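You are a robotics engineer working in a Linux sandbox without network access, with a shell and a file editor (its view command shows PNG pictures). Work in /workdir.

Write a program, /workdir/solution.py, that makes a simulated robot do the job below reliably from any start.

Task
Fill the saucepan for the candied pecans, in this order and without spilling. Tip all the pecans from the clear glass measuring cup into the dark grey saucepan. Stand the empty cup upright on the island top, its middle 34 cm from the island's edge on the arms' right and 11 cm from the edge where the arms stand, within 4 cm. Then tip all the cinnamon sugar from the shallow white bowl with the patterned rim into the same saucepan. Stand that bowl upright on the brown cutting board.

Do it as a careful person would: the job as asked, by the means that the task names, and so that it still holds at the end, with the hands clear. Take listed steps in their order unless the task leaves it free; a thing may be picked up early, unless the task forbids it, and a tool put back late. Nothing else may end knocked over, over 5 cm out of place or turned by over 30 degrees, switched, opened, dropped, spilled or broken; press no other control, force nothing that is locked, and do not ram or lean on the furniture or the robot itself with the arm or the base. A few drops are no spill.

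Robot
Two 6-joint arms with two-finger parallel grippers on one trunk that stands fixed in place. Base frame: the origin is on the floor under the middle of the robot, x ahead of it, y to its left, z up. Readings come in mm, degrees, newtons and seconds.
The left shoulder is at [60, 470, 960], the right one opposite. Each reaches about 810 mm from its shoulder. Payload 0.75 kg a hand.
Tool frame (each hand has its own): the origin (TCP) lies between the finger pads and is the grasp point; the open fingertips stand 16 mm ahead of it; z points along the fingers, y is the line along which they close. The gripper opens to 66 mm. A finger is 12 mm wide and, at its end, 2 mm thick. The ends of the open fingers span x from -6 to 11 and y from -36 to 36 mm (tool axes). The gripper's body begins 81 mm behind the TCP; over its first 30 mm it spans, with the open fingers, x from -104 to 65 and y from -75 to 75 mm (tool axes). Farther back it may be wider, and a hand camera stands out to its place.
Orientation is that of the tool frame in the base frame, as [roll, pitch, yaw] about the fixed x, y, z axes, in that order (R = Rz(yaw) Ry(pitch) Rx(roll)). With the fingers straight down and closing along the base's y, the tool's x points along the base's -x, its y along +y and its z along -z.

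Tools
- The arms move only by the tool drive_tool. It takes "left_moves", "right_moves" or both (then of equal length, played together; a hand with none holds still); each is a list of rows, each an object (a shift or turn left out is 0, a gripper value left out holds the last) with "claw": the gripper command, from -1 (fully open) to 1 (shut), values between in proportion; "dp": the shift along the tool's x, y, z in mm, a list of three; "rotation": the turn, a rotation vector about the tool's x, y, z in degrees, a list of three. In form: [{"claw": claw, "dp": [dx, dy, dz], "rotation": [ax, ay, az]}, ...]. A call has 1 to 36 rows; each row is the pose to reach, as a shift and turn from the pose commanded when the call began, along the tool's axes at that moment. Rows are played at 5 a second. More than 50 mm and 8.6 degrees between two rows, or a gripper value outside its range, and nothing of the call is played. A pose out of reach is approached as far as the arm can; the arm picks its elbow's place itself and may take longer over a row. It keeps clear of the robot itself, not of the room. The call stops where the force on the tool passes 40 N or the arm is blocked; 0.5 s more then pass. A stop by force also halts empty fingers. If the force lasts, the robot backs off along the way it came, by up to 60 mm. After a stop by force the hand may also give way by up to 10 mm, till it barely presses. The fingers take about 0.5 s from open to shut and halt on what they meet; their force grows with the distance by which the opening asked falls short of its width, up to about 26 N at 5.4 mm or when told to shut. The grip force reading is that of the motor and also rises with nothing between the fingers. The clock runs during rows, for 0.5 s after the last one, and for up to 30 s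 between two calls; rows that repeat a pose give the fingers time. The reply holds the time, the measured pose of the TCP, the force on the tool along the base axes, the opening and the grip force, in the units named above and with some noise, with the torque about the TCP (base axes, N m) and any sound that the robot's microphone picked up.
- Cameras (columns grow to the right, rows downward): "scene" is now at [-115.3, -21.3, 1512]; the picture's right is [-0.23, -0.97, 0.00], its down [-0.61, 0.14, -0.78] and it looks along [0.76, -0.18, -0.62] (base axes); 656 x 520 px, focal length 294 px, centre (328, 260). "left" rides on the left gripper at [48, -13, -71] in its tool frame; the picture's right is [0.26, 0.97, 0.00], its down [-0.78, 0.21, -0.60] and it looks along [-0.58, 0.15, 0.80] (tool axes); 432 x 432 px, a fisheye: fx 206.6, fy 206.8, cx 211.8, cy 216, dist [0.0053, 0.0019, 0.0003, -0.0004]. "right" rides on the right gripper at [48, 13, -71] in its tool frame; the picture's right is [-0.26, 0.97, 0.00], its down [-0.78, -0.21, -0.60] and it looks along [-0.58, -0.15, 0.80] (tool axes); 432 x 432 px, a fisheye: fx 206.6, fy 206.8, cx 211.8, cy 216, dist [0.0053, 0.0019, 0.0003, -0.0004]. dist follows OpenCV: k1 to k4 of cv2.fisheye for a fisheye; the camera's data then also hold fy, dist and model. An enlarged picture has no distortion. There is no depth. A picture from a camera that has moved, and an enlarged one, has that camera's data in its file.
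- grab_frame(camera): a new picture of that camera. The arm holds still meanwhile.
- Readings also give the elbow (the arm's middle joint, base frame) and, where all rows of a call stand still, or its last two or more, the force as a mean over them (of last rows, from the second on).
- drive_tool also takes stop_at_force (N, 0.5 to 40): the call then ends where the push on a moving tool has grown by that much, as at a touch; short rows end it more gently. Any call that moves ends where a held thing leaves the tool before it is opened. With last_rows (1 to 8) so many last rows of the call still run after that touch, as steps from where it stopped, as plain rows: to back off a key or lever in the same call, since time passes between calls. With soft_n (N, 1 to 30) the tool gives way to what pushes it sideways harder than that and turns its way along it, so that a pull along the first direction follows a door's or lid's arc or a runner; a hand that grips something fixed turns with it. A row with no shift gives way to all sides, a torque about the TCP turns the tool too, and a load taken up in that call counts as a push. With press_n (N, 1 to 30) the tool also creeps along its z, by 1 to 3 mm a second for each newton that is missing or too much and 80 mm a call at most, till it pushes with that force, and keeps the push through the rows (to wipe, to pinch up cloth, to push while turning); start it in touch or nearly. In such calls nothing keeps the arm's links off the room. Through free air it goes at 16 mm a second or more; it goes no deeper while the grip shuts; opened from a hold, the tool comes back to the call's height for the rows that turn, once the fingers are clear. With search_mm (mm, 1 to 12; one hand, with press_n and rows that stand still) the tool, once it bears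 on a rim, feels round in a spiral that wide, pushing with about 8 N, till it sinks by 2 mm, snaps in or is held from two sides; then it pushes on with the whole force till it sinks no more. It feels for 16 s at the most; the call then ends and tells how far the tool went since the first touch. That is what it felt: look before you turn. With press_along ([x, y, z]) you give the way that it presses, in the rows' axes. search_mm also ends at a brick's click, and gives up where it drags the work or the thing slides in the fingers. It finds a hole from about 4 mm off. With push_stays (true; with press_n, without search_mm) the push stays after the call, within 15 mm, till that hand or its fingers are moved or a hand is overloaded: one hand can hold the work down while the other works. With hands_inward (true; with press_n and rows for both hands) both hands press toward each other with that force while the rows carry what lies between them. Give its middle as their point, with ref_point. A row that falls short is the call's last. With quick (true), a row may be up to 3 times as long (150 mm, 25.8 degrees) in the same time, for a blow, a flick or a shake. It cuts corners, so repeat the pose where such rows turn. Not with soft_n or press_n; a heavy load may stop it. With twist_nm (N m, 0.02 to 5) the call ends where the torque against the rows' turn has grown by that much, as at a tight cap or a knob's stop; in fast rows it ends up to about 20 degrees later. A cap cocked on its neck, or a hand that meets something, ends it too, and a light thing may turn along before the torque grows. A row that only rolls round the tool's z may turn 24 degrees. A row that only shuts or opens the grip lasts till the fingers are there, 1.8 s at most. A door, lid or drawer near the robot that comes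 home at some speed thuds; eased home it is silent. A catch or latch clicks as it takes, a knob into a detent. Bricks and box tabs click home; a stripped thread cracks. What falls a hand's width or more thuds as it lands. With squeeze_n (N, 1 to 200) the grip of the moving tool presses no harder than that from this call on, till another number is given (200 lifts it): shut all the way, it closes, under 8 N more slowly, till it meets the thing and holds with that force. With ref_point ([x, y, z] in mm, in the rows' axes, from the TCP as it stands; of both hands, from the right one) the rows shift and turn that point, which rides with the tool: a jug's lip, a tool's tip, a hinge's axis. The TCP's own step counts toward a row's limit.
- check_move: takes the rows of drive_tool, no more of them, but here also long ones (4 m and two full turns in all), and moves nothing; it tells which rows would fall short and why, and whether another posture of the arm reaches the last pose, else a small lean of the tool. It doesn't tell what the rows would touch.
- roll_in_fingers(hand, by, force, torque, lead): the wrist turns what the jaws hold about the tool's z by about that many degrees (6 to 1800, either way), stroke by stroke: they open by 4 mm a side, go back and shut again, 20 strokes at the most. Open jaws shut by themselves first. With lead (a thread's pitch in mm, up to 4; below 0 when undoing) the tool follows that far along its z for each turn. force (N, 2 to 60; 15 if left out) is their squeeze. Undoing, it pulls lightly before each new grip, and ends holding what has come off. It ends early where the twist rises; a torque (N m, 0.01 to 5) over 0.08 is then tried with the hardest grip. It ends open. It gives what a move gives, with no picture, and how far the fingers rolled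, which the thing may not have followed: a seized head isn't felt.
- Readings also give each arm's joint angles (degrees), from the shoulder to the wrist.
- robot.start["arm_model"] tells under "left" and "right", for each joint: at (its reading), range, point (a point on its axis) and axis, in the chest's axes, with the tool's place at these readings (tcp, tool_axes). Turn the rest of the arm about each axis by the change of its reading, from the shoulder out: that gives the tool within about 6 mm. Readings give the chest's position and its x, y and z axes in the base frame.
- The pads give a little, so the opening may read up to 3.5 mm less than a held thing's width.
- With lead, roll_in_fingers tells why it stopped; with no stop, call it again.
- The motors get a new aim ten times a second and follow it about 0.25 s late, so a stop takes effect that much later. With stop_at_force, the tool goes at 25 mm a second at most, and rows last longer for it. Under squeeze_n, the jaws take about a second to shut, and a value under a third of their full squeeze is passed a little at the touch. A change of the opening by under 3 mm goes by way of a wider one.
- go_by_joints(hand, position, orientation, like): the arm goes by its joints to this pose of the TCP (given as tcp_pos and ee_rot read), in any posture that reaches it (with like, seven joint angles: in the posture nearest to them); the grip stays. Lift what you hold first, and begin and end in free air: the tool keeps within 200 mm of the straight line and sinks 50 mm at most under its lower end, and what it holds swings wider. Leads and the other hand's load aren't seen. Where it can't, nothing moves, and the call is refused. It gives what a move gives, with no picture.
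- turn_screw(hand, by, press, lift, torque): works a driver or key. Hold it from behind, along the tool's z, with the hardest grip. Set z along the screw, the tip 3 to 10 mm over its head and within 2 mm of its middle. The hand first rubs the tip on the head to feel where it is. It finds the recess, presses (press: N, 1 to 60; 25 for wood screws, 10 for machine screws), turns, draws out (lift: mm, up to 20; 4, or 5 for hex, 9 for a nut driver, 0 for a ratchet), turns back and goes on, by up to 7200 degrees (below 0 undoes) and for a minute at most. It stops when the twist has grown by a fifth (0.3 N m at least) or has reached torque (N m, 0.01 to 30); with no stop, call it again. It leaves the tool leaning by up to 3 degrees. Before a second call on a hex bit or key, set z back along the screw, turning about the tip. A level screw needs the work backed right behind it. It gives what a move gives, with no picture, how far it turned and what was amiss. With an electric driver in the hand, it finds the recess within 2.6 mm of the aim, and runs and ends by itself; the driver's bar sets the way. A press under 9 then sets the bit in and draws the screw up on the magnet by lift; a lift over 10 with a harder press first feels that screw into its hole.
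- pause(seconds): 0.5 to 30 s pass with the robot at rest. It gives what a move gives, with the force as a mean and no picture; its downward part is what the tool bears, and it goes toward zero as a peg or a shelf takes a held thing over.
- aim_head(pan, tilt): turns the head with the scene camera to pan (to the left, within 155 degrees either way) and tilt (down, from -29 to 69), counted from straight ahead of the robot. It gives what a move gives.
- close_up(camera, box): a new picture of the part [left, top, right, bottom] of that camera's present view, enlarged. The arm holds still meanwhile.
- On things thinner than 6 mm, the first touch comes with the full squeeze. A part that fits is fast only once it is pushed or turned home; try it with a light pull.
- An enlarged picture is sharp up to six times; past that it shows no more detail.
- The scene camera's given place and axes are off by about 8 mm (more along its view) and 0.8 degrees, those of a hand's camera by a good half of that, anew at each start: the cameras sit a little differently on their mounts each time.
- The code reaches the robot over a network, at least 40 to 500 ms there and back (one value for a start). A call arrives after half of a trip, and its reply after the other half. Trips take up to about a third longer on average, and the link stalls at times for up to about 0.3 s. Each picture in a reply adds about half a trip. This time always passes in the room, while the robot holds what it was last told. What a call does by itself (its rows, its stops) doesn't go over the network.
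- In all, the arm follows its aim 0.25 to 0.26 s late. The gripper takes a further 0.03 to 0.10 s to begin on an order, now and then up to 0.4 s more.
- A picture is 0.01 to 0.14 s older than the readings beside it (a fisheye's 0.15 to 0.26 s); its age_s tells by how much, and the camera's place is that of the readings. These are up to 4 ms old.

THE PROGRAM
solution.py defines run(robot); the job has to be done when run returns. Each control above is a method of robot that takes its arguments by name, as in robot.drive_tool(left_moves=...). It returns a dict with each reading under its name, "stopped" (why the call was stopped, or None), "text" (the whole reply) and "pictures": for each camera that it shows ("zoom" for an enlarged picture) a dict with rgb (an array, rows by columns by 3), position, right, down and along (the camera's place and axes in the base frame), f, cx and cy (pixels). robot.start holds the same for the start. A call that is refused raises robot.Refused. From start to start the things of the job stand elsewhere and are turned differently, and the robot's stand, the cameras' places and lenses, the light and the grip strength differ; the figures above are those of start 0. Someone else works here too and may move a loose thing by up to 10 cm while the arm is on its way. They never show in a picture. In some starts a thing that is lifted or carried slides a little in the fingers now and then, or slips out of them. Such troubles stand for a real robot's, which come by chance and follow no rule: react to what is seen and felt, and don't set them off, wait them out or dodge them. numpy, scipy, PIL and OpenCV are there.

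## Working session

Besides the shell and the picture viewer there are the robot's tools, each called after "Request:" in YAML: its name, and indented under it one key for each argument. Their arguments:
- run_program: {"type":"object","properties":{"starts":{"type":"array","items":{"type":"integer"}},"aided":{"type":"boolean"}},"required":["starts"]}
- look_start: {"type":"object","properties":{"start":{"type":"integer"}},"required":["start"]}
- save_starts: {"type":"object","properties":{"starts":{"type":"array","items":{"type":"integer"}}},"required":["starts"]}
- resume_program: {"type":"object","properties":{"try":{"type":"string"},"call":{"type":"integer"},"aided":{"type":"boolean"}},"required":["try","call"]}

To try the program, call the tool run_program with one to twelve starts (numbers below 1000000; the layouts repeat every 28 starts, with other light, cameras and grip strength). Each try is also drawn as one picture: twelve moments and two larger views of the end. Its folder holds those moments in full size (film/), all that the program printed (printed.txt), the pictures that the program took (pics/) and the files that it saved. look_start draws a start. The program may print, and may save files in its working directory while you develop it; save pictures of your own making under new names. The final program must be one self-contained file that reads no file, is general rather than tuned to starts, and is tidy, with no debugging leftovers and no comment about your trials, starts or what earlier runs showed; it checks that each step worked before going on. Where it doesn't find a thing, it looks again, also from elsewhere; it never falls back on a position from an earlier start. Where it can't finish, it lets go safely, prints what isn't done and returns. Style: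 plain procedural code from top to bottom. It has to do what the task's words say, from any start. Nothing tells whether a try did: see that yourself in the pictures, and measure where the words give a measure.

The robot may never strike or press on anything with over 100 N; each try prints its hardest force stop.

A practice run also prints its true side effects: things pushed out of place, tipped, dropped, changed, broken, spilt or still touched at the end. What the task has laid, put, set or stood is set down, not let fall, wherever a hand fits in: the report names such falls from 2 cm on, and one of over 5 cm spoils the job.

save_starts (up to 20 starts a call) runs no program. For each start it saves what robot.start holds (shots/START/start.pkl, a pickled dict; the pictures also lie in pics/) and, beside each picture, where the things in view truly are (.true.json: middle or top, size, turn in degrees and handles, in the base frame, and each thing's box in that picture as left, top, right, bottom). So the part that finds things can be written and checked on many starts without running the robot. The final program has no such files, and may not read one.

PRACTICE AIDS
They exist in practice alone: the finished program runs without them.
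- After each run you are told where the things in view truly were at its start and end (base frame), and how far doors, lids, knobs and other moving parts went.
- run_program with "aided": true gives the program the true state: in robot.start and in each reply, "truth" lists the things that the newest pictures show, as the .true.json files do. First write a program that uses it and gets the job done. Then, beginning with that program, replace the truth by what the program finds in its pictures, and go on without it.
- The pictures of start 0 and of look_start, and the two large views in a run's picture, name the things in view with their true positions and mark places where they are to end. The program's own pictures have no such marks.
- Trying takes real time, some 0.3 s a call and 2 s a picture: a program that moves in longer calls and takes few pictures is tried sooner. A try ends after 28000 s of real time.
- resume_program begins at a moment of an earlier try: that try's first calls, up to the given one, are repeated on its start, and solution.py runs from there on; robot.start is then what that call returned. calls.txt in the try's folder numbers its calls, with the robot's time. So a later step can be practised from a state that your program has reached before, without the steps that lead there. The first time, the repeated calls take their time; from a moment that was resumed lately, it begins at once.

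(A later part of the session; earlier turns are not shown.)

```bash
cd /workdir; cat src/d1_match.py src/d2_look.py
```

```text
# ---------------------------------------------------------------- matching models to pictures

def project(cam, points):
    d = np.asarray(points, float) - cam['position']
    x, y, z = d @ cam['right'], d @ cam['down'], d @ cam['along']
    if cam.get('model') == 'fisheye':
        r = np.hypot(x, y) + 1e-9
        a = np.arctan2(r, z)
        s = a * np.polyval([*cam['dist'][::-1], 1.0], a * a) / r
    else:
        s = 1.0 / np.maximum(z, 1.0)
    return np.stack([cam['cx'] + cam['f'] * s * x, cam['cy'] + cam.get('fy', cam['f']) * s * y], -1)


def pixels_per_mm(cam, place):
    return cam['f'] / np.linalg.norm(place - cam['position'])


def sample(cam, image, points):
    """The image's values at rows of points in space; 0 outside the picture."""
    return cv2.remap(image.astype(np.float32), project(cam, points).astype(np.float32), None, cv2.INTER_LINEAR)


def blurred(image, pixels):
    return cv2.GaussianBlur(image.astype(np.float32), (0, 0), max(pixels, 0.6))


def disc(pixels):
    return cv2.getStructuringElement(cv2.MORPH_ELLIPSE, (2 * int(pixels / 2) + 3,) * 2)


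def ramp(values, low, high):
    return np.clip((values - low) / (high - low), 0.0, 1.0)


def tones(cam):
    """Logarithms of red, green and blue: their contrasts don't depend on exposure or colour cast."""
    return np.moveaxis(np.log(blurred(cam['rgb'], 0.8) + 25.0), 2, 0)


def tones_on_stone(cam):
    """The tones against those of the picture's light quarter, which is mostly the island top."""
    red, green, blue = tones(cam)
    light = blue >= np.percentile(blue, 75)
    return [tone - np.median(tone[light]) for tone in (red, green, blue)]


def pale_stone(cam, _scale):
    red, green, _ = tones_on_stone(cam)
    return ramp(green, -0.6, -0.2) * ramp(green - red, -0.2, -0.08)


def brown_wood(cam, _scale):
    red, green, _ = tones_on_stone(cam)
    return ramp(red - green, 0.1, 0.22)


def dark_grey(cam, _scale):
    red, green, _ = tones_on_stone(cam)
    return ramp(red, -0.55, -0.85) * ramp(red - green, 0.2, 0.1)


def glass_edges(cam, scale):
    """Narrow bands that are a little greener than what lies on either side."""
    red, green, _ = tones(cam)
    tint = green - red
    tint = np.clip(tint - np.median(tint[green >= np.percentile(green, 60)]), -0.06, None)
    return ramp(cv2.morphologyEx(tint, cv2.MORPH_TOPHAT, disc(11.0 * scale)), 0.015, 0.07) * ramp(tint, 0.33, 0.22)


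def china_pattern(cam, scale):
    """Fine dark marks, not brown, on white."""
    red, green, blue = tones(cam)
    ground = cv2.morphologyEx(blue, cv2.MORPH_CLOSE, disc(9.0 * scale))
    white = np.percentile(ground, 97)
    tint = green - red - np.median((green - red)[blue > white - 0.2])
    greyish = ramp(tint, -0.09, -0.04) * ramp(tint, 0.25, 0.17)
    return ramp(ground - blue, 0.03, 0.22) * ramp(ground - white, -0.65, -0.4) * greyish


def template(*groups):
    """Points and weights from groups of (points, weight of the whole group)."""
    return np.vstack([p for p, _ in groups]), np.concatenate([np.full(len(p), w / len(p)) for p, w in groups])


def polyline(corners, count):
    corners = np.array([(x, y, 0.0) for x, y in corners])
    return np.vstack([np.linspace(a, b, count, endpoint=False) for a, b in zip(corners, corners[1:])])


def corner_template():
    """The island top's front right corner: x along the right edge, y along the front edge."""
    return template((polyline([(450, 18), (9, 18), (9, 560)], 40), 1.0),
                    (polyline([(450, -10), (-19, -10), (-19, 560)], 40), -1.0))


def board_template():
    border = np.array([(1, 1), (1, -1), (-1, -1), (-1, 1), (1, 1)])
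    return template((polyline(border * (BOARD_HALF - 8.0), 16), 1.0), (polyline(border * (BOARD_HALF + 8.0), 16), -1.0))


def pan_template():
    """The silhouette from the robot's side: the far half of the rim and the near half of the base."""
    return template(*[(np.vstack([arc(PAN_RADIUS + d, 0.0, -95, 95, 32), arc(86.0 + d, -82.0, 105, 255, 24)]), weight)
                      for d, weight in ((-6, 0.8), (6, -0.8), (-22, 0.2), (22, -0.2))])


def cup_template():
    bearings = np.arange(0.0, 360.0, 5.0)
    radii = np.minimum(55.0 / np.cos(np.radians(np.clip(np.abs(bearings - 180.0) - 35.0, None, 0.0))), 65.0)
    handle = [(66, 0, -11), (74, 0, -11), (82, 0, -13), (89, 0, -19), (93, 0, -28), (95, 0, -40), (96, 0, -52)]
    return template((radii[:, None] * heading(bearings) - 2.5 * UP, 0.9), (np.array(handle, float), 0.1))


def bowl_template():
    return template((circle(72.7, -2.0, 48), 0.6), (circle(67.3, -9.0, 48), 0.4),
                    (circle(76.4, 0.0, 48), -0.6), (circle(82.0, 0.0, 24), -0.2), (circle(47.0, -33.0, 24), -0.2))


def held_cup_template(bearing):
    """The stretches of rim and base that the hand's camera sees beside a pinch at that bearing."""
    stretches = [(55.5, -2.5, -15, 75, 0.6), (55.5, 2.0, 10, 75, -0.25), (55.0, -7.0, 10, 75, -0.25),
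                 (41.0, -89.0, 5, 95, 0.4), (46.0, -97.0, 5, 95, -0.3)]
    return template(*[(arc(r, z, bearing + a, bearing + b, 24), weight) for r, z, a, b, weight in stretches])


def held_bowl_template(cam, V, bearing):
    """The bowl's own pattern, as this picture shows it beside a pinch at that bearing."""
    wall = [(75, -0.5), (72, -3), (69, -6.5), (66, -10), (63, -14), (59, -19), (54, -25)]
    points = np.vstack([arc(r, z, bearing + 10, bearing + 250, 70) for r, z in wall])
    scale = pixels_per_mm(cam, V[:3, 3])
    values = sample(cam, blurred(china_pattern(cam, scale), 0.8 * scale), carried(V, points)[None])[0]
    weights = values - values.mean()
    return points, weights / max(weights @ values, 1.0)


def match(cam, evidence, model, guess, spread, pivot=None):
    """The pose near guess at which the model's points gather the most evidence, and how much that is.

    spread bounds the shifts along and the turns about the axes of pivot, which is the guess itself by default.
    """
    pivot = guess if pivot is None else pivot
    points, weights = carried(np.linalg.inv(pivot) @ guess, model[0]), model[1]
    scale = pixels_per_mm(cam, guess[:3, 3])
    image = evidence(cam, scale)
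    spread, rng = np.array(spread, float), np.random.default_rng(0)

    def motions(trials):
        tilts = Rotation.from_rotvec(trials[:, 3:] * spread[3:] * [1, 1, 0], degrees=True)
        spins = Rotation.from_rotvec(trials[:, 3:] * spread[3:] * [0, 0, 1], degrees=True)
        return pivot[:3, :3] @ (tilts * spins).as_matrix(), carried(pivot, trials[:, :3] * spread[:3])

    def merit(trials, view):
        R, p = motions(trials)
        gathered = sample(cam, view, points @ R.transpose(0, 2, 1) + p[:, None]) @ weights
        return gathered * (1.0 - 0.02 * (trials ** 2).sum(axis=1)) - (np.abs(trials).max(axis=1) > 1.0)

    trials = rng.uniform(-1, 1, (1500000 // len(points), 6)) * (spread > 0)
    for mm, keep in ((4.0, 200), (2.0, 90), (0.8, 48)):
        view, trials[-1] = blurred(image, mm * scale), 0.0
        merits = merit(trials, view)
        order = np.argsort(-merits)[:keep]
        trials, merits = trials[order], merits[order]
        for _ in range(40):
            a, b = rng.integers(keep, size=(2, keep))
            leader = np.argsort(-merits)[rng.integers(keep // 6, size=keep)]
            pull = (trials[leader] - trials + trials[a] - trials[b]) * (rng.random((keep, 6)) < 0.8)
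            jitter = rng.normal(size=trials.shape) * (spread > 0) * mm / np.maximum(spread, 4.0)
            bred = trials + rng.random((keep, 1)) * (pull + 0.3 * jitter)
            bred_merits = merit(bred, view)
            better = bred_merits > merits
            trials[better], merits[better] = bred[better], bred_merits[better]
    R, p = motions(trials[[merits.argmax()]])
    return pose(R[0], p[0]) @ np.linalg.inv(pivot) @ guess, float(merits.max())


# ---------------------------------------------------------------- looking

# For each thing: its evidence and template, the least score that counts as finding it with the head's and with a
# hand's camera, the half width of the view that is searched, the search's spread, and the places searched round.
LOOKS = {
    'measuring cup': (glass_edges, cup_template(), 0.55, 0.55, 200.0, [170, 130, 25, 0, 0, 180],
                      [(x, y, CUP['rim_z']) for x in (480, 680) for y in (-220, -60, -400)]),
    'bowl': (china_pattern, bowl_template(), 0.3, 0.24, 200.0, [170, 130, 25, 0, 0, 0],
             [(x, y, BOWL['rim_z']) for x in (540, 400) for y in (220, 60, 400)]),
    'saucepan': (dark_grey, pan_template(), 0.45, 0.45, 280.0, [190, 190, 0, 0, 0, 0],
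                 [(490, y, PAN_RIM_Z) for y in (0, 250, -250)]),
    'cutting board': (brown_wood, board_template(), 0.25, 0.25, None, [250, 400, 0, 0, 0, 90], [(550, 0, BOARD_Z)]),
    "island's corner": (pale_stone, corner_template(), 0.6, 0.6, None, [150, 250, 0, 0, 0, 20],
                        [(350, -520, COUNTER_Z)]),
}


def head_picture(bot, place=None, half=None):
    """The head camera's picture; with half, enlarged to that far either side of the place."""
    if half is None:
        cam = bot['wide'] = bot['robot'].grab_frame(camera='scene')['pictures']['scene']
    else:
        wide = bot['wide']
        size = np.array(wide['rgb'].shape[1::-1])
        reach = np.minimum(half * wide['f'] / abs((place - wide['position']) @ wide['along']) * size / size[0], size / 2)
        middle = np.clip(project(wide, place - bot['offset']), reach, size - reach)
        box = np.r_[middle - reach, middle + reach].astype(int).tolist()
        cam = bot['robot'].close_up(camera='scene', box=box)['pictures']['zoom']
    return {**cam, 'position': cam['position'] + bot['offset']}


def aim_head(bot, view):
    if view != bot['view']:
        bot['now'], bot['view'] = bot['robot'].aim_head(pan=view[0], tilt=view[1]), view
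        head_picture(bot)


def hand_picture(bot, arm):
    cam = bot['robot'].grab_frame(camera=arm['hand'])['pictures'][arm['hand']]
    return {**cam, 'position': cam['position'] + here(bot, arm)[:3, :3] @ arm['mount']}


def mount_error(start, hand):
    """How far the hand's camera is from its given place, in the tool's axes, judged by the open fingertips."""
    cam, T = start['pictures'][hand], tool_pose(start, hand)
    red, half = blurred(cam['rgb'][..., 0], 0.7), start[hand + '_gripper_width'] / 2
    pixels = np.dstack(np.indices(red.shape)[::-1])
    tips, seen = np.array([(7.5, -half, 16.0), (7.5, half, 16.0)]), []
    for side, point in zip((-1, 1), tips):
        tip, root = project(cam, carried(T, [point, (0.0, side * (half + 12.0), -10.0)]))
        near = np.linalg.norm(pixels - tip, axis=-1) < 38
        dark = np.percentile(red[np.linalg.norm(pixels - root, axis=-1) < 30], 20)
        finger = np.uint8(near & (red < np.sqrt(dark * np.percentile(red[near], 70))))
        count, labels, stats, _ = cv2.connectedComponentsWithStats(cv2.morphologyEx(finger, cv2.MORPH_OPEN, np.ones((2, 2))))
        if count < 2:
            return np.zeros(3)
        finger = pixels[labels == 1 + stats[1:, cv2.CC_STAT_AREA].argmax()]
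        seen.append(finger[(finger @ (tip - root)).argmax()])
    fit = least_squares(lambda shift: (project(cam, carried(T, tips - shift)) - seen).ravel(), np.zeros(3))
    return fit.x if np.linalg.norm(fit.fun) < 3.5 and np.linalg.norm(fit.x) < 18.0 else np.zeros(3)


def find(bot, arm, name):
    """The thing's pose: sought with the head from one view after another, and then with the hand if that is free."""
    evidence, model, least, _, half, spread, places = LOOKS[name]
    places = np.array(places, float)
    for view, place in itertools.product(HEAD_VIEWS, places):
        aim_head(bot, view)
        V, score = match(head_picture(bot, place, half), evidence, model, pose(np.eye(3), place), spread)
        if score > least:
            return V
    for place in places if arm['hold'] is None else []:
        lookout = pose(turn(UP, azimuth(place - arm['shoulder'])) @ turn(Y, -25.0) @ arm['home'][:3, :3], place)
        move(bot, arm, [within_reach(arm, shifted(lookout, (LOOKOUT_Z - place[2]) * UP))], tries=3, mm=35, deg=8)
        V, score = match(hand_picture(bot, arm), evidence, model, pose(np.eye(3), place), spread)
        if score > least:
            return V
    raise Setback(f'the {name} is nowhere to be seen')


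def see_vessel(bot, arm, vessel, V, shift):
    """The vessel's pose as the hand's camera has it, if it is within shift of V."""
    evidence, model, _, least = LOOKS[vessel['name']][:4]
    spread = [shift, shift, 22, 8, 8, 20 if vessel is CUP else 0]
    seen, score = match(hand_picture(bot, arm), evidence, model, V, spread)
    return seen if score > least else None


def align_cameras(bot, vessel, V):
    """Shift the head's camera, and the landmark that it has seen, so that it agrees with the hand's on the vessel."""
    evidence, model, least = LOOKS[vessel['name']][:3]
    upright = pose(turn(UP, azimuth(V[:3, 0])), [*V[:2, 3], vessel['rim_z']])
    cam = head_picture(bot, upright[:3, 3], 150.0)
    seen, score = match(cam, evidence, model, upright, [45, 45, 40, 0, 0, 15])
    if score > least:
        shift, ray = upright[:3, 3] - seen[:3, 3], bot['landmark'][:3, 3] - cam['position']
        bot['offset'] = bot['offset'] + shift
        bot['landmark'] = shifted(bot['landmark'], shift - ray * shift[2] / ray[2])


def pan_has_moved(bot, pan):
    """Whether the pan, which the hand may half hide, matches much better somewhere else."""
    cam = head_picture(bot, pan, 250.0)
    near, far = (match(cam, dark_grey, pan_template(), pose(np.eye(3), pan), [by, by, 0, 0, 0, 0])[1] for by in (12, 130))
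    return far > near + 0.17


def measure_grip(bot, arm):
    """Update the tool's pose in the held vessel's frame from the hand's camera. Tells whether that saw it clearly."""
    hold, cam, T = arm['hold'], hand_picture(bot, arm), here(bot, arm)
    vessel, bearing = hold['vessel'], hold['bearing']
    evidence, V = LOOKS[vessel['name']][0], held_pose(bot, arm)
    down, along = inward(vessel, bearing), heading(bearing - 90.0)
    wall = pose(np.c_[along, np.cross(down, along), down], hold['grip'][:3, 3])
    if hold['model'] is None and vessel is BOWL:
        V = match(cam, evidence, bowl_template(), V, [0, 8, 0, 8, 20, 8], V @ wall)[0]
        hold['model'] = held_bowl_template(cam, V, bearing)
    elif hold['model'] is None:
        hold['model'] = held_cup_template(bearing)
    V, score = match(cam, evidence, hold['model'], V, vessel['play'], V @ wall)
    if score > 0.35:
        hold['grip'] = np.linalg.inv(V) @ T
    return score > 0.35


def is_empty(bot, arm):
    """Whether the held vessel's floor shows no dark patch on the side of the lip."""
    cam, bearing, height = hand_picture(bot, arm), arm['hold']['bearing'], arm['hold']['vessel']['height']
    floor = np.vstack([arc(r, 9.0 - height, bearing + 30.0, bearing + 200.0, 2 * r) for r in range(3, 28, 3)])
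    green = sample(cam, cv2.medianBlur(cam['rgb'][..., 1].copy(), 7), carried(held_pose(bot, arm), floor)[None])
    return np.mean(green < 0.55 * np.percentile(cam['rgb'][..., 1], 90)) < 0.06
```

```bash
cd /workdir; cat src/e_plan.py src/f_task.py
```

```text
# ---------------------------------------------------------------- planning

def inward(vessel, bearing):
    """The way down the vessel's wall at that bearing."""
    wall = np.radians(vessel['wall'])
    return -np.cos(wall) * UP - np.sin(wall) * heading(bearing)


def pinch(vessel, bearing):
    """The tool's pose in the vessel's frame for a pinch on the wall at that bearing."""
    down, along = inward(vessel, bearing), heading(bearing - 90.0)
    slant = np.radians(vessel['slant'])
    y, z = np.cross(along, down), np.cos(slant) * down + np.sin(slant) * along
    centring = 0.5 * vessel['depth'] * np.tan(slant) - 4 * np.sin(slant)
    place = vessel['radius'] * heading(bearing) + vessel['depth'] * down + centring * along
    return pose(np.c_[np.cross(y, z), y, z], place)


def choose_bearing(arm, vessel, V):
    """Where on the rim to pinch: on the shoulder's side, and clear of handle and spout."""
    wanted = azimuth(arm['shoulder'] - V[:3, 3]) + vessel['pinch_turn'] - azimuth(V[:3, 0])
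    for bearing in sorted(range(0, 360, 3), key=lambda b: abs(wrap(b - wanted))):
        G = V @ pinch(vessel, bearing)
        free = all(abs(wrap(bearing - at)) >= by for at, by in vessel['keep_off'])
        if free and strain(arm, [G]) == 0 and np.linalg.norm(wrist_offset(arm, G)) < REACH + 25:
            return bearing
    raise Setback(f"the {vessel['name']} is out of reach")


def pour_pose(arm, hold, pan, tilt, lip_turn, swing):
    """The tool's pose that tips the vessel by tilt with its lip low over the pan, as nearly as the arm reaches.

    lip_turn takes the lip round the rim, from opposite the pinch towards the hand's camera.
    swing takes the wrist round the lip, from the line to the shoulder.
    """
    vessel, grip = hold['vessel'], hold['grip']
    lip_bearing = hold['bearing'] + 180.0 - lip_turn
    tipped = turn(Y, tilt) @ turn(UP, -lip_bearing)
    V = pose(tipped, -tipped @ (vessel['radius'] * heading(lip_bearing)))
    direction = azimuth(arm['shoulder'] - pan) + swing - azimuth(carried(V @ grip, -arm['links'][2] * UP))
    V = pose(turn(UP, direction), pan - vessel['throw'] * heading(direction)) @ V
    lowest = min(carried(V, outline(vessel))[:, 2].min(), carried(V @ grip, HAND_POINTS)[:, 2].min())
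    reach = EASY_REACH if tilt == vessel['tilts'][0] else REACH
    return within_reach(arm, shifted(V, (pan[2] + CLEARANCE - lowest) * UP) @ grip, reach)


def landing(hold, T, pan):
    """With the tool at T: how far from the pan's middle the contents come down, and from how high over its rim."""
    V = T @ np.linalg.inv(hold['grip'])
    rim = carried(V, circle(hold['vessel']['radius'], count=90))
    miss = rim[rim[:, 2].argmin()] + hold['vessel']['throw'] * heading(azimuth(V[:3, 2])) - pan
    return np.linalg.norm(miss[:2]), miss[2]


def leverage(arm, hold, T):
    """The shoulder's load with the tool at T: the level distances of elbow, wrist, hand and vessel, by weight."""
    q = arm_angles(arm, T)
    middle = carried(T @ np.linalg.inv(hold['grip']), -0.5 * hold['vessel']['height'] * UP)
    masses = np.vstack([carried(T, [-arm['links'][2] * UP, -110.0 * UP]), middle]) - arm['shoulder']
    return arm['links'][0] * np.cos(np.radians(q[1])) + masses @ heading(q[0]) @ [1, 1, hold['vessel']['weight']]


def plan_pour(arm, hold, pan):
    """The tool's poses for the vessel's tilts. Where the shoulder is too weak to rise, it only sinks."""
    tilts = hold['vessel']['tilts']
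    best, least = None, np.inf
    for lip_turns, swing in itertools.product(hold['vessel']['lip_turns'], range(-60, 61, 10)):
        turns = np.interp(tilts, [tilts[1], tilts[-2]], lip_turns)
        poses = [pour_pose(arm, hold, pan, tilt, lip_turn, swing) for tilt, lip_turn in zip(tilts, turns)]
        q = np.array([arm_angles(arm, T) for T in poses])
        if leverage(arm, hold, poses[-2]) > LIFTABLE:
            q[:, 1] = np.maximum.accumulate(q[::-1, 1])[::-1]
            poses = [on_wrist(arm, angles, T[:3, :3]) for angles, T in zip(q, poses)]
        miss, fall = np.array([landing(hold, T, pan) for T in poses[3:]]).T
        winding = np.abs(np.diff(q[:, 3:], axis=0)).sum()
        stretch = np.mean([max(np.linalg.norm(wrist_offset(arm, T)) - EASY_REACH, 0.0) for T in poses])
        cost = miss.mean() + 0.6 * fall.mean() + 0.2 * stretch + 0.04 * winding + 3 * strain(arm, poses)
        if miss.max() < 50.0 and strain(arm, poses) < 8.0 and cost < least:
            best, least = poses, cost
    if best is None:
        raise Setback('the saucepan is out of reach')
    return best


def plan_return(arm, hold, T, poised):
    """From T back to the pour's first pose: swing the hand inwards till the shoulder can lift, rise, bend the elbow."""
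    q, q_poised = arm_angles(arm, T), arm_angles(arm, poised)
    side = np.sign(wrap(azimuth(T[:3, 2]) - q[0]))
    swung = [on_wrist(arm, q, turn(UP, side * swing) @ T[:3, :3]) for swing in range(0, 81, 10)]
    folded = next((F for F in swung if leverage(arm, hold, F) < LIFTABLE), swung[-1])
    risen = on_wrist(arm, q + [0, 4, 0, 0, 0, 0], folded[:3, :3])
    return [folded, risen, on_wrist(arm, [*q_poised[:2], min(q[2], q_poised[2])], poised[:3, :3]), poised]


# ---------------------------------------------------------------- the job

def bring(bot, arm, path, **pace):
    """Take the held vessel through these poses."""
    move(bot, arm, [within_reach(arm, V @ arm['hold']['grip'], REACH) for V in path], tries=5, **pace)


def is_holding(bot, arm):
    return arm['hold'] is not None and bot['now'][arm['hand'] + '_gripper_width'] > 1.2


def check_hold(bot, arm):
    """Measure how the vessel sits in the fingers now, and make sure that it sits well."""
    hold = arm['hold']
    vessel = hold['vessel']
    if not is_holding(bot, arm):
        raise Setback(f"the {vessel['name']} has left the fingers")
    if bot['now'][arm['hand'] + '_gripper_width'] > hold['width'] + 4.0:
        raise Setback(f"the {vessel['name']} is prying the fingers apart")
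    seen = measure_grip(bot, arm)
    depth = -hold['grip'][2, 3] / np.cos(np.radians(vessel['wall']))
    if not seen or depth < vessel['depth'] - 10.0 or gap(hold['grip'], pinch(vessel, hold['bearing']))[1] > 22.0:
        raise Setback(f"the {vessel['name']} is sliding out of the fingers")


def hover_over(bot, arm, vessel):
    """Bring the open hand over the vessel, seeking that anew if it has been moved. Returns its pose."""
    for _ in range(4):
        V = find(bot, arm, vessel['name'])
        view = shifted(V @ pinch(vessel, choose_bearing(arm, vessel, V)), 105.0 * UP)
        move(bot, arm, [within_reach(arm, view, REACH)], tries=3, mm=35, deg=8, claw=HALF_OPEN)
        V = see_vessel(bot, arm, vessel, V, 45.0)
        if V is not None:
            return V
        move(bot, arm, [arm['home']], tries=3, mm=35, deg=8)
    raise Setback(f"the hand's camera doesn't find the {vessel['name']}")


def pick_up(bot, arm, vessel):
    V = hover_over(bot, arm, vessel)
    if vessel is CUP:
        align_cameras(bot, vessel, V)
    bearing = choose_bearing(arm, vessel, V)
    grip, down = pinch(vessel, bearing), inward(vessel, bearing)
    poised = V @ shifted(grip, -58.0 * down)
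    move(bot, arm, [poised], mm=15)
    settle(bot, arm, poised, 4.0)
    V = see_vessel(bot, arm, vessel, V, 20.0)
    if V is None:
        raise Setback(f"the {vessel['name']} isn't under the fingers any more")
    arm['way_out'] = -V[:3, :3] @ down
    if not settle(bot, arm, V @ shifted(grip, -52.0 * down), 3.0):
        raise Setback(f"the hand can't be lined up with the {vessel['name']}")
    move(bot, arm, [V @ shifted(grip, -15.0 * down)], mm=10)
    move(bot, arm, [V @ grip], mm=6)
    settle(bot, arm, V @ grip, 3.0)
    width = min(set_claw(bot, arm, SHUT), 9.0)
    arm['hold'] = {'vessel': vessel, 'bearing': bearing, 'grip': grip, 'rest': V, 'width': width, 'model': None}
    check_hold(bot, arm)


def lift(bot, arm, height):
    """Raise the held vessel off its stand, making sure on the way that the pinch holds."""
    for up in np.linspace(0.0, height, int(np.ceil(height / 35.0)) + 1)[1:]:
        bring(bot, arm, [shifted(arm['hold']['rest'], up * UP)], mm=12)
        check_hold(bot, arm)


def tip_out(bot, arm):
    """Empty the held vessel into the pan and bring it back upright to where it was."""
    hold, way_back = arm['hold'], [arm['goal']]
    pan = bot['pan'] = find(bot, arm, 'saucepan')[:3, 3]
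    plan = plan_pour(arm, hold, pan)
    try:
        move(bot, arm, plan[:1], tries=5, mm=20, deg=4)
        check_hold(bot, arm)
        plan = plan_pour(arm, hold, pan)
        way_back.insert(0, plan[0])
        move(bot, arm, plan[:2], tries=5, mm=12, deg=3)
        check_hold(bot, arm)
        if pan_has_moved(bot, pan):
            raise Setback('the saucepan has been moved')
        move(bot, arm, plan[2:3], tries=5, mm=10, deg=3, correct=False)
        move(bot, arm, plan[3:], tries=5, mm=10, deg=1.5, correct=False)
        rocked = [plan[-1] @ pose(turn(UP, roll), np.zeros(3)) for roll in (6, -6, 6, -6, 0)]
        move(bot, arm, rocked, tries=2, deg=6.0, correct=False)
        bot['now'] = bot['robot'].pause(seconds=1.0)
    finally:
        if is_holding(bot, arm):
            if len(way_back) > 1:
                way_back[:1] = plan_return(arm, hold, arm['goal'], way_back[0])
            for T in way_back:
                move(bot, arm, [T], tries=5, mm=15, deg=4, correct=T is way_back[-1])


def goal_place(bot, vessel, V):
    """Where the middle of the rim is to stand, for a vessel that has stood at V."""
    if vessel is CUP:
        middle = carried(bot['landmark'], [CUP_FROM_FRONT, CUP_FROM_RIGHT, 0.0])
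        return np.array([*(middle - CUP_MIDDLE * V[:3, 0])[:2], V[2, 3]])
    x, y = BOARD_HALF - 70.0
    spots = carried(bot['landmark'], np.mgrid[-x:x:41j, -y:y:61j, 0:1].reshape(3, -1).T)[:, :2]
    spots = spots[np.linalg.norm(spots - bot['pan'][:2], axis=1) > PAN_RADIUS + vessel['radius'] + 30.0]
    return np.array([*spots[np.linalg.norm(spots - V[:2, 3], axis=1).argmin()], V[2, 3]])


def check_placed(bot, arm, vessel):
    bot['landmark'] = find(bot, arm, vessel['landmark'])
    V = find(bot, arm, vessel['name'])
    if np.linalg.norm(goal_place(bot, vessel, V) - V[:3, 3]) > 24.0:
        raise Setback(f"the {vessel['name']} isn't at its place")


def set_down(bot, arm, place):
    """Stand the held vessel with the middle of its rim at that place, feeling for the surface, and let go."""
    hold = arm['hold']
    V = pose(hold['rest'][:3, :3], place)
    now = held_pose(bot, arm)[:3, 3]
    if np.linalg.norm((now - place)[:2]) > 25.0:
        height = max(now[2] - place[2], 30.0)
        bring(bot, arm, [pose(V[:3, :3], [*now[:2], place[2] + height]), shifted(V, height * UP)], mm=20)
    if now[2] - place[2] > 22.0:
        bring(bot, arm, [shifted(V, 22.0 * UP)], mm=15)
        settle(bot, arm, shifted(V, 22.0 * UP) @ hold['grip'], 4.0)
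    lagging = 0.0
    while lagging < 13.0 and held_pose(bot, arm)[2, 3] > place[2] - 30.0:
        before = here(bot, arm)
        if glide(bot, arm, [shifted(arm['goal'], -8.0 * UP)], mm=4.1, correct=False):
            break
        sunk = before[2, 3] - here(bot, arm)[2, 3]
        lagging = 0.0 if sunk > 6.0 else lagging + 8.0 - sunk
    if lagging < 13.0 and not bot['now']['stopped']:
        raise Setback(f"there is nothing under the {hold['vessel']['name']}")
    arm['way_out'] = -V[:3, :3] @ inward(hold['vessel'], hold['bearing'])
    withdraw(bot, arm)


def withdraw(bot, arm):
    """Open the fingers and take them up, off whatever is between them."""
    T = here(bot, arm)
    arm.update(hold=None, sag=FREE_SAG, goal=T)
    glide(bot, arm, [T], correct=False)
    set_claw(bot, arm, HALF_OPEN)
    glide(bot, arm, [shifted(T, 25.0 * arm['way_out'])], mm=8)
    glide(bot, arm, [shifted(T, 60.0 * arm['way_out'])], mm=12)
    T = shifted(T, 60.0 * arm['way_out'])
    glide(bot, arm, [within_reach(arm, shifted(T, max(1100.0 - T[2, 3], 0.0) * UP))])


def let_go(bot, arm):
    """After a setback: stand whatever is held back where it came from, and take the hand away."""
    hold = arm['hold']
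    if is_holding(bot, arm):
        low = shifted(hold['rest'] @ pinch(hold['vessel'], hold['bearing']), 35.0 * UP)
        if here(bot, arm)[2, 3] > low[2, 3]:
            glide(bot, arm, [low], mm=20)
    if is_holding(bot, arm):
        measure_grip(bot, arm)
        set_down(bot, arm, hold['rest'][:3, 3])
    else:
        withdraw(bot, arm)
    glide(bot, arm, [arm['home']], mm=35, deg=8)


def serve(bot, arm, vessel, todo):
    """Empty one vessel into the pan and stand it at its place, striking both steps off the list."""
    emptied = False
    for _ in range(ATTEMPTS):
        try:
            bot['landmark'] = find(bot, arm, vessel['landmark'])
            pick_up(bot, arm, vessel)
            if emptied:
                lift(bot, arm, 30.0)
            else:
                lift(bot, arm, PAN_RIM_Z + CLEARANCE + vessel['height'] - vessel['rim_z'] + 8.0)
                tip_out(bot, arm)
                check_hold(bot, arm)
                if not is_empty(bot, arm):
                    raise Setback(f"something is left in the {vessel['name']}")
                emptied = True
                todo.pop(0)
            set_down(bot, arm, goal_place(bot, vessel, arm['hold']['rest']))
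            move(bot, arm, [arm['home']], tries=3, mm=35, deg=8)
            check_placed(bot, arm, vessel)
            todo.pop(0)
            return
        except Setback as setback:
            print(f'Setback: {setback}.')
            let_go(bot, arm)
    raise Setback(f"the {vessel['name']} has had all its attempts")


def run(robot):
    bot = {'robot': robot, 'now': robot.start, 'view': None, 'offset': np.zeros(3)}
    todo = ['tip the pecans into the saucepan', 'stand the cup on the island top',
            'tip the cinnamon sugar into the saucepan', 'stand the bowl on the cutting board']
    try:
        for vessel in (CUP, BOWL):
            serve(bot, describe_arm(robot.start, vessel['hand']), vessel, todo)
    except (Setback, robot.Refused) as setback:
        print(f"Giving up, as {setback}. Not done: {'; '.join(todo)}.")
```

```bash
cd /workdir; ls runs | tail -20; ls runs/024_start31 runs/024_start31/pics; cat dev/mk.sh dev/epi.py dev/res.py dev/body.py dev/mont.py dev/lg.py; cat runs/024_start31/printed.txt
```

```text
019_start33
019_start38
019_start45
020_start0
020_start17
021_start1
021_start10
021_start2
021_start20
021_start3
021_start30
021_start31
021_start4
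021_start45
021_start5
021_start6
021_start9
022_start31
023_start31
024_start31
runs/024_start31:
calls.txt
film
film.png
pics
printed.txt
solution.py

runs/024_start31/pics:
038_zoom.json
038_zoom.png
039_zoom.json
039_zoom.png
040_zoom.json
040_zoom.png
041_zoom.json
041_zoom.png
042_zoom.json
042_zoom.png
043_zoom.json
043_zoom.png
044_zoom.json
044_zoom.png
045_zoom.json
045_zoom.png
046_zoom.json
046_zoom.png
047_zoom.json
047_zoom.png
048_zoom.json
048_zoom.png
049_zoom.json
049_zoom.png
#!/bin/bash
cd /workdir
case $1 in
stub) cat src/a_head.py src/b_geom.py src/c_arm.py dev/d_stub.py src/e_plan.py src/f_task.py dev/epi.py > solution.py;;
dev) cat src/*.py dev/epi.py > solution.py;;
final) cat src/*.py > solution.py;;
esac
python3 -m py_compile solution.py && wc -l solution.py


import pickle as _pk, sys as _sys, traceback as _tb
SEEN={}
LOG=[]
class _Rec:
    def __init__(s,r): s._r=r; s.start=r.start; s.Refused=r.Refused; s.n=0; s._note('start',{},r.start,[])
    def _note(s,name,k,rep,stack):
        for t in rep.get('truth',[]) or []:
            if 'centre' in t: SEEN[t['name']]=t
        d={a:b for a,b in rep.items() if a not in('pictures','text','arm_model')}
        d.update(n=s.n,call=name,stack=stack,args={a:(b if 'moves' not in a else len(b)) for a,b in k.items()},pics=list(rep.get('pictures',{}) or {}),text=rep['text'][:0] if not rep.get('stopped') and 'sound' not in rep['text'] else rep['text'][:1500])
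        f=_sys._getframe(1)
        while f:
            if 'arm' in f.f_locals and isinstance(f.f_locals['arm'],dict):
                a=f.f_locals['arm']; d['arm']={x:(dict(a[x],vessel=a[x]['vessel']['name'],model=None) if x=='hold' and a[x] else a[x]) for x in('hand','aim','sag','goal','hold')}; break
            f=f.f_back
        LOG.append(d)
    def __getattr__(s,name):
        def f(**k):
            rep=getattr(s._r,name)(**k); s.n+=1
            s._note(name,k,rep,[x.name for x in _tb.extract_stack()[:-1] if x.filename==__file__][2:])
            if name=='pause': s.close_up(camera='scene',box=[228,130,428,290])
            return rep
        return f
_match=match
def match(cam,evidence,model,guess,spread,pivot=None):
    V,sc=_match(cam,evidence,model,guess,spread,pivot)
    st=[x.name for x in _tb.extract_stack()[:-1] if x.filename==__file__][3:]
    LOG[-1].setdefault('fits',[]).append(dict(V=V,score=sc,guess=guess,evidence=evidence.__name__,stack=st,model=model,position=cam['position']))
    return V,sc
_run=run
def run(robot):
    try: _run(_Rec(robot))
    finally: _pk.dump(LOG,open('log.pkl','wb'))
"""res.py RUN CALL body.py: solution.py that resumes after CALL with bot/arm rebuilt"""
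import sys,pickle,glob,base64,numpy as np
L=pickle.load(open(f'/workdir/runs/{sys.argv[1]}/log.pkl','rb')); n=int(sys.argv[2])
nxt=[d for d in L if d['n']>n and d['call']=='drive_tool'][0]; cur=[d for d in L if d['n']<=n and d['call']=='drive_tool'][-1]
st=pickle.load(open('/workdir/shots/0/start.pkl','rb'))
pan=[f['V'][:3,3] for d in L if d['n']<=n for f in d.get('fits',[]) if f['evidence']=='dark_grey' and 'find' in f['stack']]
S=dict(arm=dict(nxt['arm'],goal=cur['arm']['goal']),pan=pan[-1] if pan else None,start={k:v for k,v in L[0].items() if k not in('truth','fits')}|{'arm_model':st['arm_model']})
src=''.join(open(f).read() for f in sorted(glob.glob('/workdir/src/*.py')))
src+=f'''
import pickle,base64
STATE=pickle.loads(base64.b64decode({base64.b64encode(pickle.dumps(S))!r}))
def mount_error(s,h): return np.zeros(3)
def run(robot):
    bot={{'robot':robot,'now':robot.start,'view':HEAD_VIEWS[0],'offset':np.zeros(3)}}
    arm=describe_arm(STATE['start'],STATE['arm']['hand']); arm.update(STATE['arm']); pan=STATE['pan']; hold=arm['hold']
    if hold: hold['vessel']=CUP if hold['vessel']==CUP['name'] else BOWL
'''+''.join('    '+l for l in open(sys.argv[3]))
open('/workdir/solution.py','w').write(src)
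plan=plan_pour(arm,hold,pan)
for T,t in zip(plan,CUP['tilts']):
    V=T@np.linalg.inv(hold['grip']); rim=carried(V,circle(55.5,count=90)); lip=rim[rim[:,2].argmin()]
    print(t,'lip',(lip-pan).round(),'dir',round(azimuth(V[:3,2])),'hand low',(carried(T,HAND_POINTS)[:,2].min()-pan[2]).round(),'cup low',(carried(V,outline(CUP))[:,2].min()-pan[2]).round())
way=[T for A,B in zip(plan[2:],plan[3:]) for T in steps(arm,A,B,10,1.5)]
tl=[np.degrees(np.arccos((T@np.linalg.inv(hold['grip']))[2,2])) for T in way]
k=int(np.argmin(np.abs(np.array(tl)-109)))
move(bot,arm,way[:k+1],mm=10,deg=1.6,correct=False)
for i in range(12):
    robot.close_up(camera='scene',box=[268,185,388,281])
print([t for t in bot['now']['truth'] if 'cup' in t['name']])
import sys,glob
from PIL import Image,ImageDraw
out=sys.argv[1]; cols=int(sys.argv[2]); h=int(sys.argv[3]); fs=sys.argv[4:]
ims=[Image.open(f).convert('RGB') for f in fs]; ims=[i.resize((int(i.width*h/i.height),h),Image.LANCZOS) for i in ims]
w=max(i.width for i in ims); W=Image.new('RGB',(w*cols,h*((len(ims)+cols-1)//cols)))
for k,i in enumerate(ims):
    ImageDraw.Draw(i).text((3,3),'/'.join(fs[k].split('/')[-3::2]),fill=(255,255,0)); W.paste(i,(k%cols*w,k//cols*h))
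W.save(out)
import sys,pickle,numpy as np,glob
exec(''.join(open(f'/workdir/src/{f}.py').read() for f in ('a_head','b_geom','c_arm','e_plan')))
np.set_printoptions(suppress=True,linewidth=250)
def load(r): return pickle.load(open(f'/workdir/runs/{r}/log.pkl','rb'))
N={'right':'glass measuring cup','left':'patterned bowl'}
VS={'right':CUP,'left':BOWL}
def gripinfo(d,f,T):
    h=d['arm']['hold']; v=VS[d['arm']['hand']]; b=h['bearing']; G0=pinch(v,b); G=np.linalg.inv(f['V'])@T
    down=inward(v,b); al=heading(b-90); P=pose(np.c_[al,np.cross(down,al),down],G0[:3,3]); D=np.linalg.inv(P)@G0@np.linalg.inv(G)@P; rv=rotvec(D[:3,:3])
    return -G[2,3]/np.cos(np.radians(v['wall'])),D[1,3],*rv
if __name__=='__main__':
    L=load(sys.argv[1]); a=int(sys.argv[2]) if len(sys.argv)>2 else 0; b=int(sys.argv[3]) if len(sys.argv)>3 else 9999
    S={}; h='right'; last=None
    for d in L:
        for t in d.get('truth') or []:
            if 'centre' in t: S[t['name']]=t
        if 'arm' in d: h=d['arm']['hand']
        if 'left_tcp_pos' in d: now=d
        if not a<=d['n']<=b: continue
        st='>'.join(x for x in d['stack'] if x not in('run','serve','play','glide','move','f','bring','hand_picture','head_picture','check_hold'))
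        if d['call'] in('grab_frame','close_up'):
            s=''
            for f in d.get('fits',[]):
                V=f['V']; s+=' [%.2f %s yaw%.0f tilt%.0f]'%(f['score'],V[:3,3].round().astype(int),azimuth(V[:3,0]),np.degrees(np.arccos(np.clip(V[2,2],-1,1))))
                if 'measure_grip' in d['stack']: s+=' d%.0f y%.0f h%.0f t%.0f s%.0f'%gripinfo(d,f,tool_pose(now,h))
            print(d['n'],'   pic',d['pics'][0],st,s); continue
        t=S.get(N[h]); p=S.get('saucepan'); T=tool_pose(d,h)
        s='%d t%.0f %s p%s'%(d['n'],d['time_s'],st,T[:3,3].round().astype(int))
        if 'arm' in d: s+=' sag%s'%d['arm']['sag'][:4].round(1)
        s+=' F%s w%.1f'%(np.round(d[h+'_ft_force']).astype(int),d[h+'_gripper_width'])
        if t: s+=' V%s y%d t%d z%s'%(np.int_(t['centre']),t['yaw'],t['tilt'],np.int_(t['foot_top_z']))
        if p and (p['centre'],p['yaw'])!=last: s+=' PAN%s y%d'%(np.int_(p['centre']),p['yaw']); last=(p['centre'],p['yaw'])
        print(s,d['stopped'] or '', 'SOUND' if 'sound' in d['text'] else '')
35 lip [-115.  -79.   93.] dir -26 hand low 107.0 cup low 24.0
60 lip [-51.  -3.  60.] dir -45 hand low 77.0 cup low 24.0
80 lip [-31.  17.  30.] dir -50 hand low 51.0 cup low 24.0
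90 lip [-25.  23.  25.] dir -54 hand low 47.0 cup low 24.0
100 lip [-18.  28.  32.] dir -59 hand low 54.0 cup low 31.0
110 lip [-17.  29.  30.] dir -64 hand low 38.0 cup low 29.0
122 lip [-15.  30.  55.] dir -65 hand low 24.0 cup low 54.0
[{'name': 'glass measuring cup', 'centre': [456.0, 103.0, 1128.0], 'size': [157.0, 110.0, 93.0], 'yaw': -171.0, 'tilt': 112, 'foot_top_z': [1025.0, 1230.0], 'handles': [[518.0, 102.0, 1164.0]]}]
```

```bash
cd /workdir; python3 dev/mont.py dev/m.png 4 330 runs/024_start31/pics/*_zoom.png
```

```text
(no output)
```

View /workdir/dev/m.png

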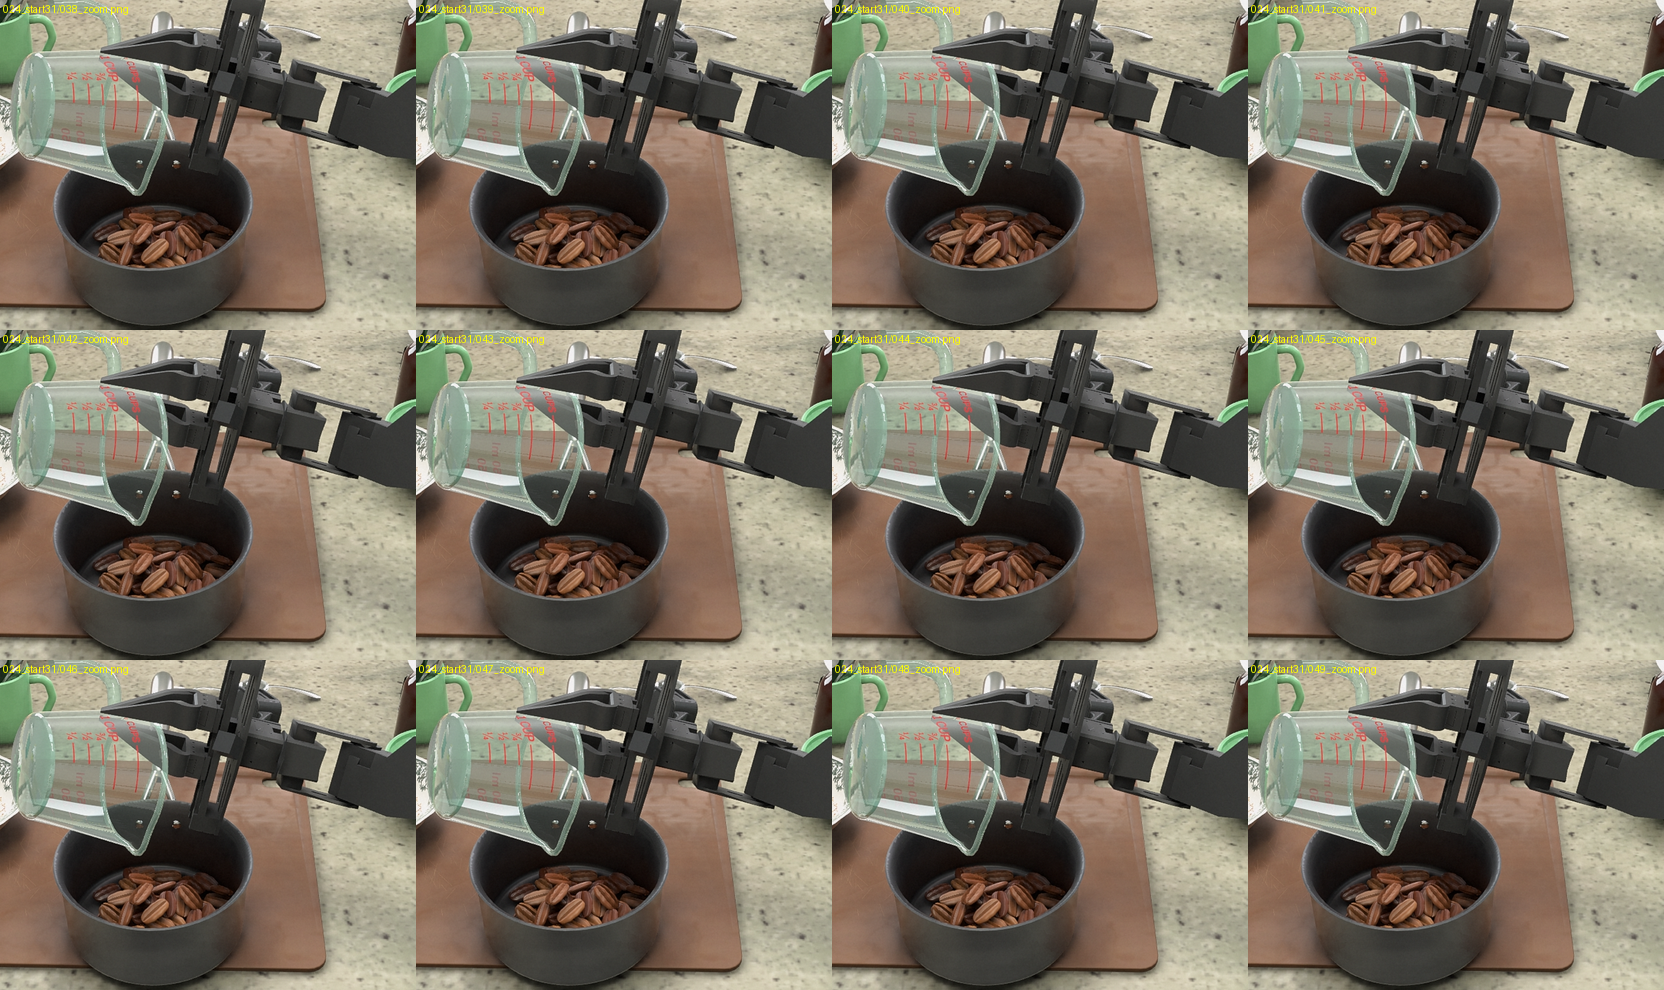

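View /workdir/runs/024_start31/pics/049_zoom.png

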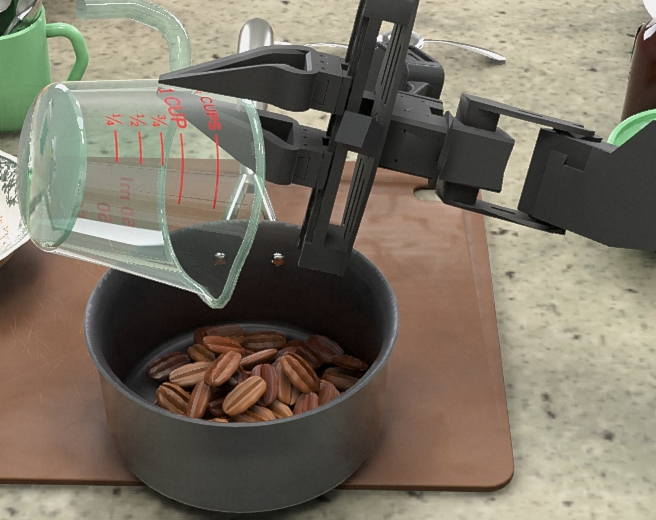

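```bash
cd /workdir; cat runs/024_start31/calls.txt | tail -20; python3 dev/lg.py 021_start31 25 50
```

```text
23 20.2 s close_up
24 24.4 s drive_tool
25 24.5 s grab_frame
26 28.3 s drive_tool
27 28.3 s grab_frame
28 28.8 s close_up
29 32.5 s drive_tool
30 39.9 s drive_tool
31 40.0 s close_up
32 40.2 s close_up
33 40.3 s close_up
34 40.5 s close_up
35 40.6 s close_up
36 40.8 s close_up
37 40.9 s close_up
38 41.1 s close_up
39 41.2 s close_up
40 41.5 s close_up
41 41.7 s close_up
42 41.8 s close_up
25    pic right tip_out>measure_grip  [0.89 [ 306    0 1128] yaw152 tilt33] d22 y2 h-2 t7 s-6
26 t28 tip_out p[ 338   66 1134] sag[-2.3  1.5  0.2  3.3] F[-12 -11  -6] w4.8 V[ 354   96 1115] y-47 t59 z[1022 1207] PAN[548  47 988] y0  
27    pic right tip_out>measure_grip  [0.85 [ 394   70 1115] yaw127 tilt57] d21 y3 h-6 t8 s-6
28    pic zoom tip_out>pan_has_moved  [0.39 [ 458   57 1006] yaw0 tilt0] [0.39 [ 458   57 1006] yaw0 tilt0]
29 t32 tip_out p[ 384   85 1133] sag[-0.6  1.7  1.   4.8] F[-9 -8 -4] w4.8 V[ 395  112 1109] y-115 t79 z[1008 1209]  
30 t40 tip_out p[ 465   64 1145] sag[-0.6  1.7  1.   4.8] F[12 11 -3] w4.8 V[ 464   95 1125] y-174 t114 z[1023 1228]  
31 t42 tip_out p[ 469   54 1150] sag[-0.6  1.7  1.   4.8] F[10 10 -2] w4.8 V[ 468   86 1133] y-178 t120 z[1031 1236]  
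32 t44 tip_out p[ 470   54 1150] sag[-0.6  1.7  1.   4.8] F[ 9  6 -5] w4.8 V[ 469   86 1133] y-178 t120 z[1031 1236]  
33 t46 tip_out p[ 470   54 1149] sag[-0.6  1.7  1.   4.8] F[ 9  6 -4] w4.8 V[ 468   87 1133] y-178 t120 z[1031 1236]  
34    pic zoom tip_out 
35 t48 tip_out p[ 345   18 1150] sag[-0.6  1.7  1.   4.8] F[ 4  4 -5] w4.8 V[ 321   41 1135] y-139 t120 z[1032 1238]  
36 t50 tip_out p[ 337   11 1185] sag[-0.6  1.7  1.   4.8] F[16 12 -7] w4.8 V[ 313   34 1171] y-139 t120 z[1068 1274]  
37 t55 tip_out p[ 247  -25 1153] sag[-0.6  1.7  1.   4.8] F[ 6  5 -6] w4.8 V[ 260    6 1132] y-23 t35 z[1048 1216]  
38 t56 tip_out p[ 248  -23 1131] sag[-0.6  1.7  1.   4.8] F[12 11  2] w4.8 V[ 261    7 1109] y-23 t35 z[1025 1193]  
39 t60 tip_out p[ 442 -174 1096] sag[-0.6  1.7  1.   4.8] F[17 12  3] w4.8 V[ 478 -172 1078] y-64 t2 z[1028 1127]  
40    pic right measure_grip  [0.78 [ 495 -187 1118] yaw113 tilt2] d20 y3 h-3 t7 s-8
41    pic right is_empty 
42 t63 set_down p[ 368 -160 1097] sag[-1.4  1.7 -0.1  1.8] F[13 11  3] w4.8 V[ 403 -162 1078] y-70 t3 z[1028 1127]  
43 t65 set_down p[ 367 -160 1004] sag[-1.7  1.4 -0.6  2.2] F[-1  1  4] w4.8 V[ 402 -161  984] y-70 t3 z[ 934 1034]  
44 t66 set_down p[ 369 -161  995] sag[-0.5  1.3 -0.8  0.1] F[0 0 2] w4.8 V[ 404 -163  976] y-71 t3 z[ 927 1026]  
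45 t67 set_down p[ 369 -161  987] sag[-0.5  1.3 -0.8  0.1] F[1 0 3] w4.8 V[ 404 -163  968] y-71 t3 z[ 919 1018]  
46 t68 set_down p[ 370 -160  982] sag[-0.5  1.3 -0.8  0.1] F[ 0 -1  6] w4.8 V[ 405 -162  963] y-71 t3 z[ 914 1013]  
47 t69 set_down p[ 371 -159  982] sag[-0.5  1.3 -0.8  0.1] F[-1  0 18] w4.8 V[ 406 -161  964] y-71 t4 z[ 913 1014]  
48 t70 set_down p[ 372 -158  982] sag[-0.5  1.3 -0.8  0.1] F[-1 -1 20] w4.8 V[ 408 -160  964] y-71 t5 z[ 913 1016]  
49 t70 set_down>withdraw p[ 372 -158  982] sag[ 0.   0.6 -0.3  0. ] F[-2 -2  0] w4.8 V[ 408 -160  964] y-71 t5 z[ 913 1016]  
50 t72 set_down>withdraw>set_claw p[ 372 -158  982] sag[ 0.   0.6 -0.3  0. ] F[-1 -3 -2] w33.0 V[ 410 -158  961] y-69 t0 z[ 915 1008]  
```

```bash
cd /workdir; ls runs/024_start31/film runs/023_start31/film; python3 -c "
from PIL import Image
import glob
print(Image.open(sorted(glob.glob('runs/024_start31/film/*'))[0]).size)"
```

```text
runs/023_start31/film:
00_29s.png
01_29s.png
02_29s.png
03_40s.png
04_40s.png
05_40s.png
06_40s.png
07_40s.png
08_40s.png
09_41s.png
10_41s.png
11_41s.png

runs/024_start31/film:
00_29s.png
01_29s.png
02_29s.png
03_40s.png
04_40s.png
05_40s.png
06_40s.png
07_40s.png
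08_40s.png
09_42s.png
10_42s.png
11_42s.png
(640, 400)
```

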